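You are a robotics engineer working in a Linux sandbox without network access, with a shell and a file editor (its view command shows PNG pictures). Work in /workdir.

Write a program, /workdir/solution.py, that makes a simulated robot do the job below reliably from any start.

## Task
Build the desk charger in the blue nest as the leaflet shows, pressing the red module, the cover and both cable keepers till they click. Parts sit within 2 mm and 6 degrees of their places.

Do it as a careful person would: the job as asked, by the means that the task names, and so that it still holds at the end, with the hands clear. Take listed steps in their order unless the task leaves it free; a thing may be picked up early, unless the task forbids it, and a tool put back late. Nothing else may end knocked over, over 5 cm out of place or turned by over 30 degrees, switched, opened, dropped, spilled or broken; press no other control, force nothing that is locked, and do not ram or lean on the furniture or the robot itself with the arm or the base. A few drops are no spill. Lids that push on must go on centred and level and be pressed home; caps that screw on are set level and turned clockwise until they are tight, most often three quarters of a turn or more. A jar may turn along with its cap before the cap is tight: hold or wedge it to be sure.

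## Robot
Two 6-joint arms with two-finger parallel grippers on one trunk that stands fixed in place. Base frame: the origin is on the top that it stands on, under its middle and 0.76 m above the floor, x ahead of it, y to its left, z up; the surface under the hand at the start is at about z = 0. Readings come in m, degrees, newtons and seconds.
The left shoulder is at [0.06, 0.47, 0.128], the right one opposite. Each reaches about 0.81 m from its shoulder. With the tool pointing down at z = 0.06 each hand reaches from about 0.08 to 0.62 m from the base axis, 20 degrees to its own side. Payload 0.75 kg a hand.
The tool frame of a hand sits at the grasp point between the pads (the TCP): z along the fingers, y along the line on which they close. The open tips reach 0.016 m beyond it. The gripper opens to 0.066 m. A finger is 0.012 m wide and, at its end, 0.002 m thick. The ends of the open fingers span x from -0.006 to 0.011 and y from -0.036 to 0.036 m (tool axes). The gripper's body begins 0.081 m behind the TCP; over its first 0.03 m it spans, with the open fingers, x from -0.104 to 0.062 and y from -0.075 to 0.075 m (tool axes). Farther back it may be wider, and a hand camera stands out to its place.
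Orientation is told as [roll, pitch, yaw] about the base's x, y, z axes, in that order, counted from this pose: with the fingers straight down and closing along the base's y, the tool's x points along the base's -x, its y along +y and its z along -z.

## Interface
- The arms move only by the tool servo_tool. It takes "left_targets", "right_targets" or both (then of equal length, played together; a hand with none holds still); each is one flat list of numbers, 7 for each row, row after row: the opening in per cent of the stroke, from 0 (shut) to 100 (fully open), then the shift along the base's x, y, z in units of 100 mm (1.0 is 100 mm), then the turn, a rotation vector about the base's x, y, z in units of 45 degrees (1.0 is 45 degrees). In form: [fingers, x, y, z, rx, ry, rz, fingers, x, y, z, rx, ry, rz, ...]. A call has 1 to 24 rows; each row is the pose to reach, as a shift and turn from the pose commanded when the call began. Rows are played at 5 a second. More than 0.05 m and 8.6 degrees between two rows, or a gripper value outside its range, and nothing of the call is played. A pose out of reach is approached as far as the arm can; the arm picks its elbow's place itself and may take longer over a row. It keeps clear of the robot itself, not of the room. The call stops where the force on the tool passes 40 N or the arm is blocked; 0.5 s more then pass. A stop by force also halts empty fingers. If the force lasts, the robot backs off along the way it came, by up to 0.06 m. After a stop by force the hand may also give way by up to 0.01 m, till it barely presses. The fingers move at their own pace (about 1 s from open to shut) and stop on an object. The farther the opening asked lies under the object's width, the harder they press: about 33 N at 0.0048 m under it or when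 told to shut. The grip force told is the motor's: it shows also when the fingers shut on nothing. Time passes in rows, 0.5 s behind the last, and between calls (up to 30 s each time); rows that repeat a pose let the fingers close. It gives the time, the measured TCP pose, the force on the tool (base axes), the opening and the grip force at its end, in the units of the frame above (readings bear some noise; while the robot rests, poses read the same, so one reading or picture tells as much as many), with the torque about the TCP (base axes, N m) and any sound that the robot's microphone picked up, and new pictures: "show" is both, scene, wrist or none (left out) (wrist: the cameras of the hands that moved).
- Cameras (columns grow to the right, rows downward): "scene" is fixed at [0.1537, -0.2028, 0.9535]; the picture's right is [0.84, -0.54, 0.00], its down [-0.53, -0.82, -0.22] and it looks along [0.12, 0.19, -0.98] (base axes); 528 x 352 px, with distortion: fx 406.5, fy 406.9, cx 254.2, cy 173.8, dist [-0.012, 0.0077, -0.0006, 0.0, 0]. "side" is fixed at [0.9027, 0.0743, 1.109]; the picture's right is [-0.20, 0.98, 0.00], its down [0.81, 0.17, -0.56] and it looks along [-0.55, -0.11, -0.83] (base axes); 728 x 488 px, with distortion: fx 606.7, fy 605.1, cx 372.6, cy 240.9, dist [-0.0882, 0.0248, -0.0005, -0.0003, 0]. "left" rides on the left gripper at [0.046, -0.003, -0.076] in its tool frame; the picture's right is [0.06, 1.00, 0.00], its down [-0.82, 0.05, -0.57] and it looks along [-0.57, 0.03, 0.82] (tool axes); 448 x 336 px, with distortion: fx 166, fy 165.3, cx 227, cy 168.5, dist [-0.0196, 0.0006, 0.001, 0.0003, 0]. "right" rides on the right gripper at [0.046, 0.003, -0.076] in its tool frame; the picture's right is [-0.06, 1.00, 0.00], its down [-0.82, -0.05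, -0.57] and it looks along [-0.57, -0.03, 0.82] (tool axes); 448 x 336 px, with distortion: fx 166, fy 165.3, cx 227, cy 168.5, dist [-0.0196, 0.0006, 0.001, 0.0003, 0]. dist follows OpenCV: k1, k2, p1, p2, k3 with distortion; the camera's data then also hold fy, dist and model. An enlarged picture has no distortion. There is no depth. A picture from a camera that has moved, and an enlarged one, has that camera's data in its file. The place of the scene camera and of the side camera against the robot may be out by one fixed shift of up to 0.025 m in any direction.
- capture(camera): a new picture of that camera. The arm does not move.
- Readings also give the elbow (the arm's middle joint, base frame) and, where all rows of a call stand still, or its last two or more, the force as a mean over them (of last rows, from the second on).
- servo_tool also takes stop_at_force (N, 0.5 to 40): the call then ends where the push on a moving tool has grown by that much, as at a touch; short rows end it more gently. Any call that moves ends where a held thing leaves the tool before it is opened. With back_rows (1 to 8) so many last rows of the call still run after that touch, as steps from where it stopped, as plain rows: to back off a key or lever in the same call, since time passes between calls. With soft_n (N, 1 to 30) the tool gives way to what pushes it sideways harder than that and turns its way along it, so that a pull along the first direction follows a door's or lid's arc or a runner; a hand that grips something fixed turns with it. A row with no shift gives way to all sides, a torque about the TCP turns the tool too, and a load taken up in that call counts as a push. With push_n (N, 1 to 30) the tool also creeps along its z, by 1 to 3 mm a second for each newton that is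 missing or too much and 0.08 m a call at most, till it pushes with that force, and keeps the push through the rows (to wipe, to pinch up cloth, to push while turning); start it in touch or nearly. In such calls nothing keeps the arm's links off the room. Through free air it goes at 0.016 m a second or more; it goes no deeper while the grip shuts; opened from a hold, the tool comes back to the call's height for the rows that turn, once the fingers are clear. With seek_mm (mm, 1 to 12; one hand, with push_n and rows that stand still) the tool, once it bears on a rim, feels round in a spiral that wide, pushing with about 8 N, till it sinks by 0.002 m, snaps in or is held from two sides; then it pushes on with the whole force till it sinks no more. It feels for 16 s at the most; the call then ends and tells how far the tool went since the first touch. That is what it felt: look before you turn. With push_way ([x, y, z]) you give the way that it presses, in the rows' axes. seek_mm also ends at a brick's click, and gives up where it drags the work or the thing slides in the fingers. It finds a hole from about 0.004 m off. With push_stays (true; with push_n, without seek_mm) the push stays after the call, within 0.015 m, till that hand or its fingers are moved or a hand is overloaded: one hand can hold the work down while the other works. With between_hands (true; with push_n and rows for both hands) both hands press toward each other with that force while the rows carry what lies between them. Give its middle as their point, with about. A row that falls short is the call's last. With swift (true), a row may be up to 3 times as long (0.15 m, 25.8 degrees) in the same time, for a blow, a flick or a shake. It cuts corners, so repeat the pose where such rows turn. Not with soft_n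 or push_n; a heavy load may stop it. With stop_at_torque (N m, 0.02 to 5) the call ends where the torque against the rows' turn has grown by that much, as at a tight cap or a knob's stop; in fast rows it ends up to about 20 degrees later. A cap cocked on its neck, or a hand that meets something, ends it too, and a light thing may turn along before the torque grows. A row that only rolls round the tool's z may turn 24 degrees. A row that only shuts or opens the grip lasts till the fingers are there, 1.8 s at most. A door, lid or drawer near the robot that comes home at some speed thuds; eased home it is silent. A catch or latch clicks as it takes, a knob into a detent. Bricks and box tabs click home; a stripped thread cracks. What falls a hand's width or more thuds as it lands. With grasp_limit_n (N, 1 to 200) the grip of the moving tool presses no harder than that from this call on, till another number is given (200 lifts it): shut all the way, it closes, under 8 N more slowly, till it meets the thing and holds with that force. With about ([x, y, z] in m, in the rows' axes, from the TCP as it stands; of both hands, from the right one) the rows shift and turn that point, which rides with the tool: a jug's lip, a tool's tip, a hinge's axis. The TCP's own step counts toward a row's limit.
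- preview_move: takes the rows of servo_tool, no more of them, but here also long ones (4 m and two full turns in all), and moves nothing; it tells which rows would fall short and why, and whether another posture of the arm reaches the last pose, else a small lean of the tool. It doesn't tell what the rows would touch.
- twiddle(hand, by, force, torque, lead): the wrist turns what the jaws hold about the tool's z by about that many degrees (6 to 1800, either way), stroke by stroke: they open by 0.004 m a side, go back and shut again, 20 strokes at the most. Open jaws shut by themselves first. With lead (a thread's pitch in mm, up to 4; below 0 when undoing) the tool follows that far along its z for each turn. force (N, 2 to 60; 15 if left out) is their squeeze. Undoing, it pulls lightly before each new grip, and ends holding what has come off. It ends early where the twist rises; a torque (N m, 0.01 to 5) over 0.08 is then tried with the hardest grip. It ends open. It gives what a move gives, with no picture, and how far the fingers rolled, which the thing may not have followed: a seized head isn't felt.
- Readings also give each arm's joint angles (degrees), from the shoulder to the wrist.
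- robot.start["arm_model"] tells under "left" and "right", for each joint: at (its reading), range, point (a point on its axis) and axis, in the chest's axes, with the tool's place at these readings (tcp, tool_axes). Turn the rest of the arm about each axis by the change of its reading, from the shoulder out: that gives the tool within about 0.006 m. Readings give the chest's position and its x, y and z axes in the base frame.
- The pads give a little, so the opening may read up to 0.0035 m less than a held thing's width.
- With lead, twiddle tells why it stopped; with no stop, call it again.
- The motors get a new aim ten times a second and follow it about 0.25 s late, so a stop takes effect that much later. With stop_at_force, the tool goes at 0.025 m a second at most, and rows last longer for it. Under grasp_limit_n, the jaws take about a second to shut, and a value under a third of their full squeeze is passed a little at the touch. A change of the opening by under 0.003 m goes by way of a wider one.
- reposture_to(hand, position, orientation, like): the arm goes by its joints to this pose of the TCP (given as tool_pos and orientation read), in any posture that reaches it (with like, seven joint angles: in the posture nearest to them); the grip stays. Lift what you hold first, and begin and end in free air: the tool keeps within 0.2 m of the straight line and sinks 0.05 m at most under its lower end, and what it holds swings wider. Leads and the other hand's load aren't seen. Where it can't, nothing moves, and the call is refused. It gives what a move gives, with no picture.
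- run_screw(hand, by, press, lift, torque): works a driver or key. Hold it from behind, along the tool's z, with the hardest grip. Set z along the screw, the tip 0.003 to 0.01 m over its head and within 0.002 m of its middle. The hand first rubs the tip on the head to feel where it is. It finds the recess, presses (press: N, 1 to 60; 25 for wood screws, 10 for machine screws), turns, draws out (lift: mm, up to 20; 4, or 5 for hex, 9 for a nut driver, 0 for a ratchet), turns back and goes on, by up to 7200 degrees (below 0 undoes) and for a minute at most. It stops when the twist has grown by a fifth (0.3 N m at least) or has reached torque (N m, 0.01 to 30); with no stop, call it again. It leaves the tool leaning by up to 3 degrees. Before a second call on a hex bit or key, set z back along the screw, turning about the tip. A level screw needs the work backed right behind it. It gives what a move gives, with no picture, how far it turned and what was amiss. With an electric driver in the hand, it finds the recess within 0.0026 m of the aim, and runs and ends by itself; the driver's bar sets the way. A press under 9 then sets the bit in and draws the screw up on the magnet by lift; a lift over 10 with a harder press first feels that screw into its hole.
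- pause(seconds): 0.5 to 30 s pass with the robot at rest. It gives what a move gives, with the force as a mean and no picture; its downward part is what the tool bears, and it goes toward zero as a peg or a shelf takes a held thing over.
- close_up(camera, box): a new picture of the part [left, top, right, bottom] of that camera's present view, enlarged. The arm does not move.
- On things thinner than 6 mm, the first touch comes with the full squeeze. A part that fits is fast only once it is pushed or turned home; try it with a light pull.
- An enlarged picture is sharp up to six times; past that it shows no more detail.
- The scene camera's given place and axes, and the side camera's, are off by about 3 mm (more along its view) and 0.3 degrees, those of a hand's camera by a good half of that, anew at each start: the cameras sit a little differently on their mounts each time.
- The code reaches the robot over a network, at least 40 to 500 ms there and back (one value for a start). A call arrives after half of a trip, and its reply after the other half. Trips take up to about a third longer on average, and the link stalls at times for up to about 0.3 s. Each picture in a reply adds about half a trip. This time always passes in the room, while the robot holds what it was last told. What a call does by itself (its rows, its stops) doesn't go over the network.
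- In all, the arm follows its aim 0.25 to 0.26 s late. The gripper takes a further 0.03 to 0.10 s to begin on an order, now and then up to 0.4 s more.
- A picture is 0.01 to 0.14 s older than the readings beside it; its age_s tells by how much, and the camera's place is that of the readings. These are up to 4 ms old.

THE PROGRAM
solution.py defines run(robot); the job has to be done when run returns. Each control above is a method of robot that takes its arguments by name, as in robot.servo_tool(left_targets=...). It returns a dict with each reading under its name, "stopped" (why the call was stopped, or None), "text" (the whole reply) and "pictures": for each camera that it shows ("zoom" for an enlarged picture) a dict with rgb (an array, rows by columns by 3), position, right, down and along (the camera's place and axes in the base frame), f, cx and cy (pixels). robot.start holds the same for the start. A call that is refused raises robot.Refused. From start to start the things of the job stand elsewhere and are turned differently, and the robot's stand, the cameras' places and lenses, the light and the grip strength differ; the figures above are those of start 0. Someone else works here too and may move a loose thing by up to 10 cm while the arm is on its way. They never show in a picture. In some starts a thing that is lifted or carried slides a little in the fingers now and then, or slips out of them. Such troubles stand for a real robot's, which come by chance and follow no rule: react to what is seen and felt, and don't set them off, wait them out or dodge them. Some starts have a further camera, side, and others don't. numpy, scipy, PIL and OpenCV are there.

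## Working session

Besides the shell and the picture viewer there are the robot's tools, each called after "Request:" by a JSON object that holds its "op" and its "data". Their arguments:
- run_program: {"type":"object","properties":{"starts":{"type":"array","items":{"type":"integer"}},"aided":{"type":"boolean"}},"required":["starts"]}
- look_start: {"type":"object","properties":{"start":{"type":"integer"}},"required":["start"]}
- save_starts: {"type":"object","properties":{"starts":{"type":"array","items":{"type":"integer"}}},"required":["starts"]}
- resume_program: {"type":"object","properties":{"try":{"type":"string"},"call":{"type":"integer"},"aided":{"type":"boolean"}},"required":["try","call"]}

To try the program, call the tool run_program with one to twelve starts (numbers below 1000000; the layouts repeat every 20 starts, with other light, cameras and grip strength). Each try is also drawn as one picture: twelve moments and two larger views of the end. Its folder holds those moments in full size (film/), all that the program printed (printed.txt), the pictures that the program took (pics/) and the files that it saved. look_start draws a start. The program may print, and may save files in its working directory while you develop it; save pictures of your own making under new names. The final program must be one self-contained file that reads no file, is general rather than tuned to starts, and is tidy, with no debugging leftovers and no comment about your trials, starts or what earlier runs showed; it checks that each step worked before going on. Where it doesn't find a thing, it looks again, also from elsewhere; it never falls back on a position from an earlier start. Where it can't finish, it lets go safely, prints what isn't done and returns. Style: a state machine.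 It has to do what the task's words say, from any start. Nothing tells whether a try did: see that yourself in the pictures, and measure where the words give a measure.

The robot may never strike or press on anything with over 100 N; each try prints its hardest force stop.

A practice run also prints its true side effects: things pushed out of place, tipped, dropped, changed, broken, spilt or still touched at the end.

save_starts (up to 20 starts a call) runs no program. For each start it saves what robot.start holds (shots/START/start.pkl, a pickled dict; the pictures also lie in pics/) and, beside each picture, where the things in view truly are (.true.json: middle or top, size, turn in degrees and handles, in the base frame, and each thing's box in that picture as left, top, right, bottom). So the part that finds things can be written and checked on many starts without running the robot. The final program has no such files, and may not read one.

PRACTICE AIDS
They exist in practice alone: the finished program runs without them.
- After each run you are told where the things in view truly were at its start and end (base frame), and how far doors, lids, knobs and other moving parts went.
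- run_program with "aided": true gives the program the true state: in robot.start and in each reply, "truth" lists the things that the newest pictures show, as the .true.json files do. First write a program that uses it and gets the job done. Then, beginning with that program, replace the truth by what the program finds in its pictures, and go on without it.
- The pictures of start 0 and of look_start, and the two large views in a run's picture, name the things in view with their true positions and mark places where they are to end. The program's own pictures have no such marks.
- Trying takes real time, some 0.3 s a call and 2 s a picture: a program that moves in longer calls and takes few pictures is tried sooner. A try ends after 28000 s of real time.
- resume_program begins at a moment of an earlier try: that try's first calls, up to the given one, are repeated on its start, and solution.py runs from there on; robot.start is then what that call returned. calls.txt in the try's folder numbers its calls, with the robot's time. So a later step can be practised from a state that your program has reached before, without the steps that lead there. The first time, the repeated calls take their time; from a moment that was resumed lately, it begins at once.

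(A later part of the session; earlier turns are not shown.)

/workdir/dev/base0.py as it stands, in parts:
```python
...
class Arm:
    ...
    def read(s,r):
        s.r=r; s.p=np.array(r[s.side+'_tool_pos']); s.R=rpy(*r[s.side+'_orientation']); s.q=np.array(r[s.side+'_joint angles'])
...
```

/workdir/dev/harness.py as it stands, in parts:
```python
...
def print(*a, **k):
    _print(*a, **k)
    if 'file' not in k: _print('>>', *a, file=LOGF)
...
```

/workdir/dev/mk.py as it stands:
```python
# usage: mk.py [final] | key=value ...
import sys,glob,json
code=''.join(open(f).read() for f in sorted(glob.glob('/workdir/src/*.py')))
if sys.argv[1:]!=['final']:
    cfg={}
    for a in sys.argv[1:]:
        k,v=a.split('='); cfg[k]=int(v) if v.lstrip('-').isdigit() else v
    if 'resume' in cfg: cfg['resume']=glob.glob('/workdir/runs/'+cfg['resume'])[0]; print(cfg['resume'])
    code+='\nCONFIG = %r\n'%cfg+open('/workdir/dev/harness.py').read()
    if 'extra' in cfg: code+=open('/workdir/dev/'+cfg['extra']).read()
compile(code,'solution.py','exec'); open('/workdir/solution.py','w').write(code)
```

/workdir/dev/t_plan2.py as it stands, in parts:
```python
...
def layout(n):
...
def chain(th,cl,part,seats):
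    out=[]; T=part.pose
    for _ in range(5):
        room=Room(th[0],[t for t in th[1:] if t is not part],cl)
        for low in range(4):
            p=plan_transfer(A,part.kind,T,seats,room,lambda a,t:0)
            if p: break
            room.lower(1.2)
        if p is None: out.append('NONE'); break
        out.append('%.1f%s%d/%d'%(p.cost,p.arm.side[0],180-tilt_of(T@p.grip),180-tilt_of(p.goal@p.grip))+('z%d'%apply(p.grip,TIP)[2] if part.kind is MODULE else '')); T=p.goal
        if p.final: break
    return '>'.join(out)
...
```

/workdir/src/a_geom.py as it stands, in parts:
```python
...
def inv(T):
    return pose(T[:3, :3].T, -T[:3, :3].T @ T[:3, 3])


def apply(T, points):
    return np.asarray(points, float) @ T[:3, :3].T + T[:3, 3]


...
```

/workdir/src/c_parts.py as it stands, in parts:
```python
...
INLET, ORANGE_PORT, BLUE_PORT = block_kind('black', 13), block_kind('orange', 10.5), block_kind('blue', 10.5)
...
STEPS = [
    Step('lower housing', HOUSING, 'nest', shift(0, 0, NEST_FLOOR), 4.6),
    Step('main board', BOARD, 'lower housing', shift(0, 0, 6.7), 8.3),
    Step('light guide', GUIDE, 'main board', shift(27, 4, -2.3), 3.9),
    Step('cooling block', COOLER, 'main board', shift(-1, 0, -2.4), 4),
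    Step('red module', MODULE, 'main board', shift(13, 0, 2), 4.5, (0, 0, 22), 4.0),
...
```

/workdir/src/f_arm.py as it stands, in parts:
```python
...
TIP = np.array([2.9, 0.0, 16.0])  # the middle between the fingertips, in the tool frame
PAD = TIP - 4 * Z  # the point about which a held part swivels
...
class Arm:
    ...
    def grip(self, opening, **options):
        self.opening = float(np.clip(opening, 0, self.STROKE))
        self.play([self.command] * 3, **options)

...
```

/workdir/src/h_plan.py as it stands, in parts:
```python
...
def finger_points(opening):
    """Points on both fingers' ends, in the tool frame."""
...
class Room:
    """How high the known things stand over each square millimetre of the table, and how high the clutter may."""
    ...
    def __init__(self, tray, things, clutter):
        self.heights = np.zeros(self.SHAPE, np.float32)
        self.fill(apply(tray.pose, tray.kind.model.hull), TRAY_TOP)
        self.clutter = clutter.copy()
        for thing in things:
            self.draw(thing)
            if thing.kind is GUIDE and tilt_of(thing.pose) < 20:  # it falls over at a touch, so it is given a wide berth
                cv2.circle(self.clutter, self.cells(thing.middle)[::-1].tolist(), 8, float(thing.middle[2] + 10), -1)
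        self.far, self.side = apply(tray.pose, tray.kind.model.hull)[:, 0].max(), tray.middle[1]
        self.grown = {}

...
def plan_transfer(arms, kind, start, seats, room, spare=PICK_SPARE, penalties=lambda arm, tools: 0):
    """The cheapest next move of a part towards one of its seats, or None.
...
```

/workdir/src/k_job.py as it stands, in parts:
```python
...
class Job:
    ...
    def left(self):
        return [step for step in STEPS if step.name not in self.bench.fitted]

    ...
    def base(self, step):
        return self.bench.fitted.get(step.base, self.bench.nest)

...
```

```bash
cd /workdir; export OMP_NUM_THREADS=1 OPENBLAS_NUM_THREADS=1; cat dev/rep.py | head -30; sed -i 's/seats,room,lambda a,t:0)/seats,room)/' dev/t_plan2.py; (python dev/t_plan2.py COOLER,MODULE,ORANGE_PORT,BLUE_PORT 0 1 2 3 4 5 6 7 8 9 > /tmp/p1.txt 2>&1 &) ; timeout 570 python dev/t_plan2.py COOLER,MODULE,ORANGE_PORT,BLUE_PORT 10 11 12 13 14 15 16 17 18 19 > /tmp/p2.txt 2>&1; sleep 5; cat /tmp/p1.txt /tmp/p2.txt | cut -c1-170
```

```text
# offline replay helpers
import sys,re
sys.path.insert(0,'/workdir/dev')
from lab import *
exec(src())
np.set_printoptions(precision=2,suppress=True,linewidth=170)
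KINDS={k:v for k,v in list(globals().items()) if isinstance(v,Kind)}
TRUE={'HOUSING':'lower housing','BOARD':'main board','GUIDE':'light guide','COOLER':'cooling block','MODULE':'control module','INLET':'mains inlet','ORANGE_PORT':'orange port block','BLUE_PORT':'blue port block','COVER':'top cover','KEEPER':'cable keeper','NEST':'assembly nest'}
def load(run,n):
    f='/workdir/runs/%s/v/%04d'%(run,n); d=pickle.load(open(f+'.pkl','rb'))
    v=View(dict(rgb=np.array(Image.open(f+'.png').convert('RGB')).astype(np.float32),f=d['f'],cx=d['centre'][0],cy=d['centre'][1]),d['camera']); v.d=d; v.name=run[4:]+':%d'%n
    return v
def block(v,skip,fingers=True):
    d=v.d
    v.blockers=[(FINGERS[s].model,d['tool']@shift(0,s*d['width']/2,0)) for s in SIDES]*fingers
    v.blockers+=[(KINDS[n].model,T) for k,(n,T,*_) in enumerate(d['things']) if k!=skip and np.linalg.norm(T[:3,3]-d['things'][skip][1][:3,3])<(KINDS[n].model.size/2+70)]
def room_of(d,skip):
    th=[Thing(KINDS[n],T) for k,(n,T,h,_) in enumerate(d['things']) if k!=skip and not h]
    return Room(th[0],th[1:],np.zeros(Room.SHAPE,np.float32))
def truth_of(v,name,near):
    c=[t for t in v.d['truth'] or [] if t['name']==TRUE[name]]
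    return min(c,key=lambda t:np.linalg.norm(np.array(t['centre'])*1000-near)) if c else None
def drawn(v,model,T,text=''):
    im=np.clip(v.picture['rgb'],0,255).astype(np.uint8).copy(); c=Contour(v,model,T,1500)
    if len(c.index)>5:
        c.lay(T); c.search(4)
        for p,s in zip(c.pixels,c.support()):
            x,y=int(round(p[0])),int(round(p[1]))
            if 0<=x<im.shape[1] and 0<=y<im.shape[0]: im[y,x]=(0,255,255) if s>0.35 else (255,0,255)
    cv2.putText(im,v.name+' '+text,(3,12),0,0.42,(255,255,0)); return im
0 nest 190,-75 yaw 104 COO 0.0r1/0 | MOD 6.9r41/44z13 | ORA 0.4l0/0 | BLU 6.5r15/15>4.7l45/44>1.5l14/14
0 nest 190,-75 yaw -75 COO 0.0r1/0 | MOD 6.1r41/45z16 | ORA 1.3r14/15 | BLU 6.5r15/15>4.7r45/44>1.5r14/15
1 nest 226,-28 yaw 94 COO 6.9r4/0>4.9r45/44 | MOD 9.1l1/0z17>7.1r45/44z21 | ORA 0.3r0/0 | BLU 1.8r15/14
1 nest 226,-28 yaw -85 COO 6.9r4/0>4.9r45/44 | MOD 8.0l1/0z17>5.7r45/44z16 | ORA 0.3r0/0 | BLU 1.5r15/15
2 nest 190,-14 yaw 84 COO 8.0l41/15>5.2l45/45 | MOD 1.0l1/0z18 | ORA 0.4r0/0 | BLU 1.7l15/14
2 nest 190,-14 yaw -95 COO 8.0l41/15>5.2l45/45 | MOD 1.0l1/0z18 | ORA 0.4r0/0 | BLU 2.2l15/15
3 nest 170,-93 yaw 160 COO 7.8l29/29>5.2r44/45 | MOD 0.6r0/0z18 | ORA 0.4r0/0 | BLU 1.5r15/14
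3 nest 170,-93 yaw -19 COO 7.8l29/29>5.2r44/45 | MOD 0.6r0/0z18 | ORA 1.0r0/0 | BLU 3.0r0/0>1.5r15/15
4 nest 184,-33 yaw 20 COO 5.4r43/44 | MOD 7.9l3/0z18>5.6l45/44z16 | ORA 5.0r2/0>3.5r45/45>0.4r0/0 | BLU 1.6r15/14
4 nest 184,-33 yaw -159 COO 5.5r43/44 | MOD 8.7r26/60z18 | ORA 5.0r2/0>3.5r45/45>0.4r0/0 | BLU 1.6r15/15
5 nest 188,-107 yaw 67 COO 6.8r4/0>4.8l45/45 | MOD 13.6r15/15z11>5.7l45/45z16 | ORA 0.4r1/0 | BLU 1.7r15/14
5 nest 188,-107 yaw -112 COO 6.8r4/0>4.8l45/45 | MOD 10.7l28/30z11>6.2l45/45z21 | ORA 0.4r1/0 | BLU 1.7r15/15
6 nest 188,125 yaw 29 COO 5.0l46/45 | MOD 5.9l45/45z16 | ORA 1.0l14/15 | BLU 1.6l15/14
6 nest 188,125 yaw -150 COO 4.9l46/45 | MOD 6.5l45/45z21 | ORA 1.0l14/14 | BLU 1.6l15/15
7 nest 179,-134 yaw 104 COO 7.3r8/30>5.0r45/44 | MOD 1.1r14/14z18 | ORA 0.4r1/0 | BLU 1.7r15/14
7 nest 179,-134 yaw -75 COO 7.3r8/30>5.0r45/44 | MOD 1.1r14/15z18 | ORA 0.4r1/0 | BLU 1.7r15/15
8 nest 186,89 yaw 20 COO 6.7r0/0>4.9l45/45 | MOD 13.3l44/45z14 | ORA 2.4l30/29 | BLU 1.7l15/15
8 nest 186,89 yaw -159 COO 6.6r0/0>4.8l45/45 | MOD 15.2l14/15z17>6.2l45/45z21 | ORA 2.6r30/29>0.5l0/0 | BLU 1.7l15/14
9 nest 182,48 yaw 95 COO 0.0r0/0 | MOD 9.2l16/15z18>6.6r45/44z21 | ORA 0.4l2/0 | BLU 2.6l15/14
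9 nest 182,48 yaw -84 COO 0.0r0/0 | MOD 9.1l16/15z18>6.0r45/44z16 | ORA 0.5l2/0 | BLU 1.5l15/15
10 nest 188,-68 yaw 116 COO 5.1r44/44 | MOD 8.2r1/0z17>5.9r44/45z16 | ORA 0.6l2/0 | BLU 1.5r15/14
10 nest 188,-68 yaw -63 COO 5.1r44/44 | MOD 7.8r1/0z17>5.6r44/44z16 | ORA 0.8r17/14 | BLU 1.5r15/15
11 nest 195,67 yaw -5 COO 6.8r4/0>5.0l45/45 | MOD 7.9l0/0z17>5.6l45/45z16 | ORA 1.5r15/14 | BLU 1.6l13/14
11 nest 195,67 yaw 174 COO 6.8r4/0>5.0l45/45 | MOD 8.0l0/0z17>6.2l45/45z21 | ORA 1.8r15/15 | BLU 1.6l13/15
12 nest 210,-9 yaw 83 COO 7.1r4/0>5.2l45/44 | MOD 6.7l41/44z14 | ORA 0.4l0/0 | BLU 3.7r0/0>1.8r15/14
12 nest 210,-9 yaw -96 COO 7.1r4/0>5.2l45/44 | MOD 9.9r3/0z18>8.1l45/44z21 | ORA 0.4l0/0 | BLU 3.7r0/0>1.7r15/15
13 nest 230,89 yaw 88 COO 6.9r1/0>5.0l45/44 | MOD 13.2l10/14z10>5.7l45/44z16 | ORA 1.1l15/14 | BLU 2.5l15/14
13 nest 230,89 yaw -91 COO 6.9r1/0>5.0l45/44 | MOD 13.8l10/14z10>6.2r45/45z16 | ORA 0.4r0/0 | BLU 1.8r15/15
14 nest 175,-53 yaw 74 COO 2.3l24/30 | MOD 19.9l30/30z14>5.6l45/45z16 | ORA 0.4l0/0 | BLU 1.7l15/14
14 nest 175,-53 yaw -105 COO 2.2l24/30 | MOD 20.0l30/30z14>6.2l45/45z21 | ORA 0.8l15/14 | BLU 2.9r30/30
15 nest 187,-93 yaw 61 COO 5.0l46/45 | MOD 8.1l3/0z17>5.6l45/45z16 | ORA 0.6r3/0 | BLU 4.1l30/30>1.6l15/14
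15 nest 187,-93 yaw -118 COO 5.0l46/45 | MOD 8.2l3/0z18>6.2l45/45z21 | ORA 0.6r3/0 | BLU 4.0l30/30>1.5r15/15
16 nest 175,-26 yaw 83 COO 7.0r8/0>5.3l45/44 | MOD 8.4l1/0z18>6.0l45/44z16 | ORA 0.7r0/0 | BLU 1.8r15/14
16 nest 175,-26 yaw -96 COO 7.1r8/0>5.3l45/44 | MOD 8.6l1/0z18>6.6l45/44z21 | ORA 0.7r0/0 | BLU 1.7r15/15
17 nest 170,-55 yaw 84 COO 6.2l47/45 | MOD 8.4l1/0z18>6.1l45/45z16 | ORA 0.4r0/0 | BLU 1.8l15/14
17 nest 170,-55 yaw -95 COO 6.3l47/45 | MOD 8.5l1/0z18>6.7l45/45z21 | ORA 0.4r0/0 | BLU 3.3l14/14>1.6r15/15
18 nest 180,58 yaw 21 COO 8.2l19/15>4.9l45/45 | MOD 12.4r0/0z18>9.0l0/0z18>6.7l45/45z14 | ORA 4.4r34/60>0.5r0/0 | BLU 6.6l21/15>4.9l45/44>1.7l14/15
18 nest 180,58 yaw -158 COO 8.2l19/15>4.9l45/45 | MOD 13.5r0/0z18>11.7l30/60z21 | ORA 4.3r34/60>0.4r0/0 | BLU 6.5l21/15>4.7l45/44>1.5l14/14
19 nest 202,98 yaw 69 COO 6.6r4/0>4.8l44/45 | MOD 9.8r1/0z18>7.6l45/44z16 | ORA 0.5l0/0 | BLU 1.8l15/14
19 nest 202,98 yaw -110 COO 6.6r4/0>4.8l44/45 | MOD 8.0r1/0z18>5.8l45/45z16 | ORA 0.4r0/0 | BLU 1.8r15/15
```

```bash
cd /workdir; export OMP_NUM_THREADS=1 OPENBLAS_NUM_THREADS=1; cat > /tmp/t.py <<'E'
import sys; sys.argv=['x']
exec(open('/workdir/dev/t_plan2.py').read().split("if __name__")[0])
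for n in (1,9,19):
  th,cl=layout(n); base={'nest':th[1].pose}; left=th[2:]
  for st in STEPS[:8]:
    part=next(t for t in left if t.kind is st.kind); left.remove(part); seat=base[st.base]@st.seat
    if st.kind in (BLUE_PORT,ORANGE_PORT):
      for berth in (1,0):
        room=Room(th[0],[t for t in th[1:] if t is not part],cl)
        if not berth: room.clutter=cl
        p=plan_transfer(A,part.kind,part.pose,[seat],room)
        g=base['light guide']; fp=apply(inv(g)@p.goal@p.grip,finger_points(round(p.width+5))); fp=fp[fp[:,2]<26]
        print(n,st.name[:4],berth,'%.2f'%p.cost,p.width,'tip',apply(p.grip,TIP),'pad',apply(p.grip,PAD),'dir',p.grip[:3,2],'clear %.1f'%(np.hypot(fp[:,0],fp[:,1]).min()-6))
    part.local=base[st.name]=seat
E
python /tmp/t.py; grep -h -A1 'STATE.*blue port block choose' runs/028*/log.txt | grep 'plan.*final' | cut -c1-90
```

```text
1 oran 1 0.30 18.1 tip [-0.   0.  10.5] pad [-0.   0.  14.5] dir [ 0. -0. -1.] clear 4.3
1 oran 0 0.30 18.1 tip [-0.   0.  10.5] pad [-0.   0.  14.5] dir [ 0. -0. -1.] clear 4.3
1 blue 1 1.82 18.1 tip [ 0.    4.45 15.52] pad [ 0.    5.49 19.38] dir [-0.   -0.26 -0.97] clear 4.2
1 blue 0 1.11 18.1 tip [-0.   3.  13.5] pad [-0.   3.  17.5] dir [-0. -0. -1.] clear 1.4
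9 oran 1 0.38 18.1 tip [-0. -0. 12.] pad [-0. -0. 16.] dir [-0. -0. -1.] clear 5.6
9 oran 0 0.35 18.1 tip [-0.  -0.   7.5] pad [-0.  -0.  11.5] dir [-0. -0. -1.] clear 4.3
9 blue 1 2.56 18.1 tip [-0.    4.06 14.07] pad [-0.    5.1  17.93] dir [-0.   -0.26 -0.97] clear 3.9
9 blue 0 1.75 18.1 tip [-0.   3.  16.5] pad [-0.   3.  20.5] dir [ 0. -0. -1.] clear 2.7
19 oran 1 0.53 18.1 tip [-0.  0. 12.] pad [-0.  0. 16.] dir [-0. -0. -1.] clear 4.3
19 oran 0 0.53 18.1 tip [-0.  0. 12.] pad [-0.  0. 16.] dir [-0. -0. -1.] clear 4.3
19 blue 1 1.79 18.1 tip [-0.    4.45 15.52] pad [ 0.    5.49 19.38] dir [-0.   -0.26 -0.97] clear 4.2
19 blue 0 1.48 18.1 tip [-0.    1.16 14.85] pad [-0.    2.2  18.71] dir [-0.   -0.26 -0.97] clear 2.5
   plan 1.05 right w 18.1 final lean 0/0 tip [-0.   3.  13.5] goal [230.06  -5.83  23.06]
   plan 1.77 right w 18.1 final lean 0/0 tip [ 0.   0.  16.5] goal [244.   -75.09  22.96]
   plan 1.78 left w 18.1 final lean 0/0 tip [-0.   3.  16.5] goal [197.53 -67.89  23.27]
   plan 1.46 right w 18.1 final lean 15/15 tip [ 0.    1.16 14.85] goal [225.18  -4.29  23
   plan 1.51 right w 18.1 final lean 15/15 tip [-0.    4.45 15.52] goal [191.89 -56.23  23
   plan 1.43 left w 18.1 final lean 15/15 tip [-0.    1.16 14.85] goal [223.47 163.35  23.
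   plan 1.44 left w 18.1 final lean 15/15 tip [ 0.    1.16 14.85] goal [200.73   0.83  23.
   plan 1.88 left w 18.1 final lean 20/15 tip [-0.    4.45 15.52] goal [199.69   1.34  23.
   plan 1.80 left w 18.1 final lean 44/0 tip [ 0.   3.  13.5] goal [199.66   1.37  23.1 ]
   plan 2.25 left w 18.1 final lean 44/1 tip [-0.   3.  16.5] goal [198.05   1.32  22.54]
   plan 1.51 left w 18.1 final lean 15/15 tip [-0.    1.16 14.85] goal [198.18 -44.08  23.
   plan 1.50 left w 18.1 final lean 15/15 tip [ 0.    4.45 15.52] goal [161.57  -1.38  23.
   plan 1.19 right w 18.1 final lean 0/0 tip [-0.   3.  13.5] goal [197.29  48.01  23.09]
```

```bash
cd /workdir; export OMP_NUM_THREADS=1 OPENBLAS_NUM_THREADS=1; sed -i 's/tolist(), 8, float(thing.middle\[2\] + 10), -1)/tolist(), 7, float(thing.middle[2] + 10), -1)/; s/so it is given a wide berth/so the fingers keep off it/' src/h_plan.py; python dev/mk.py limit=5000 && python /tmp/t.py | grep 'blue 1'; python dev/fake.py 7 | tail -1
```

```text
1 blue 1 1.62 18.1 tip [ 0.    4.45 15.52] pad [ 0.    5.49 19.38] dir [-0.   -0.26 -0.97] clear 4.2
9 blue 1 1.75 18.1 tip [-0.   3.  16.5] pad [-0.   3.  20.5] dir [ 0. -0. -1.] clear 2.7
19 blue 1 1.48 18.1 tip [-0.    1.16 14.85] pad [-0.    2.2  18.71] dir [-0.   -0.26 -0.97] clear 2.5
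insert 17
```

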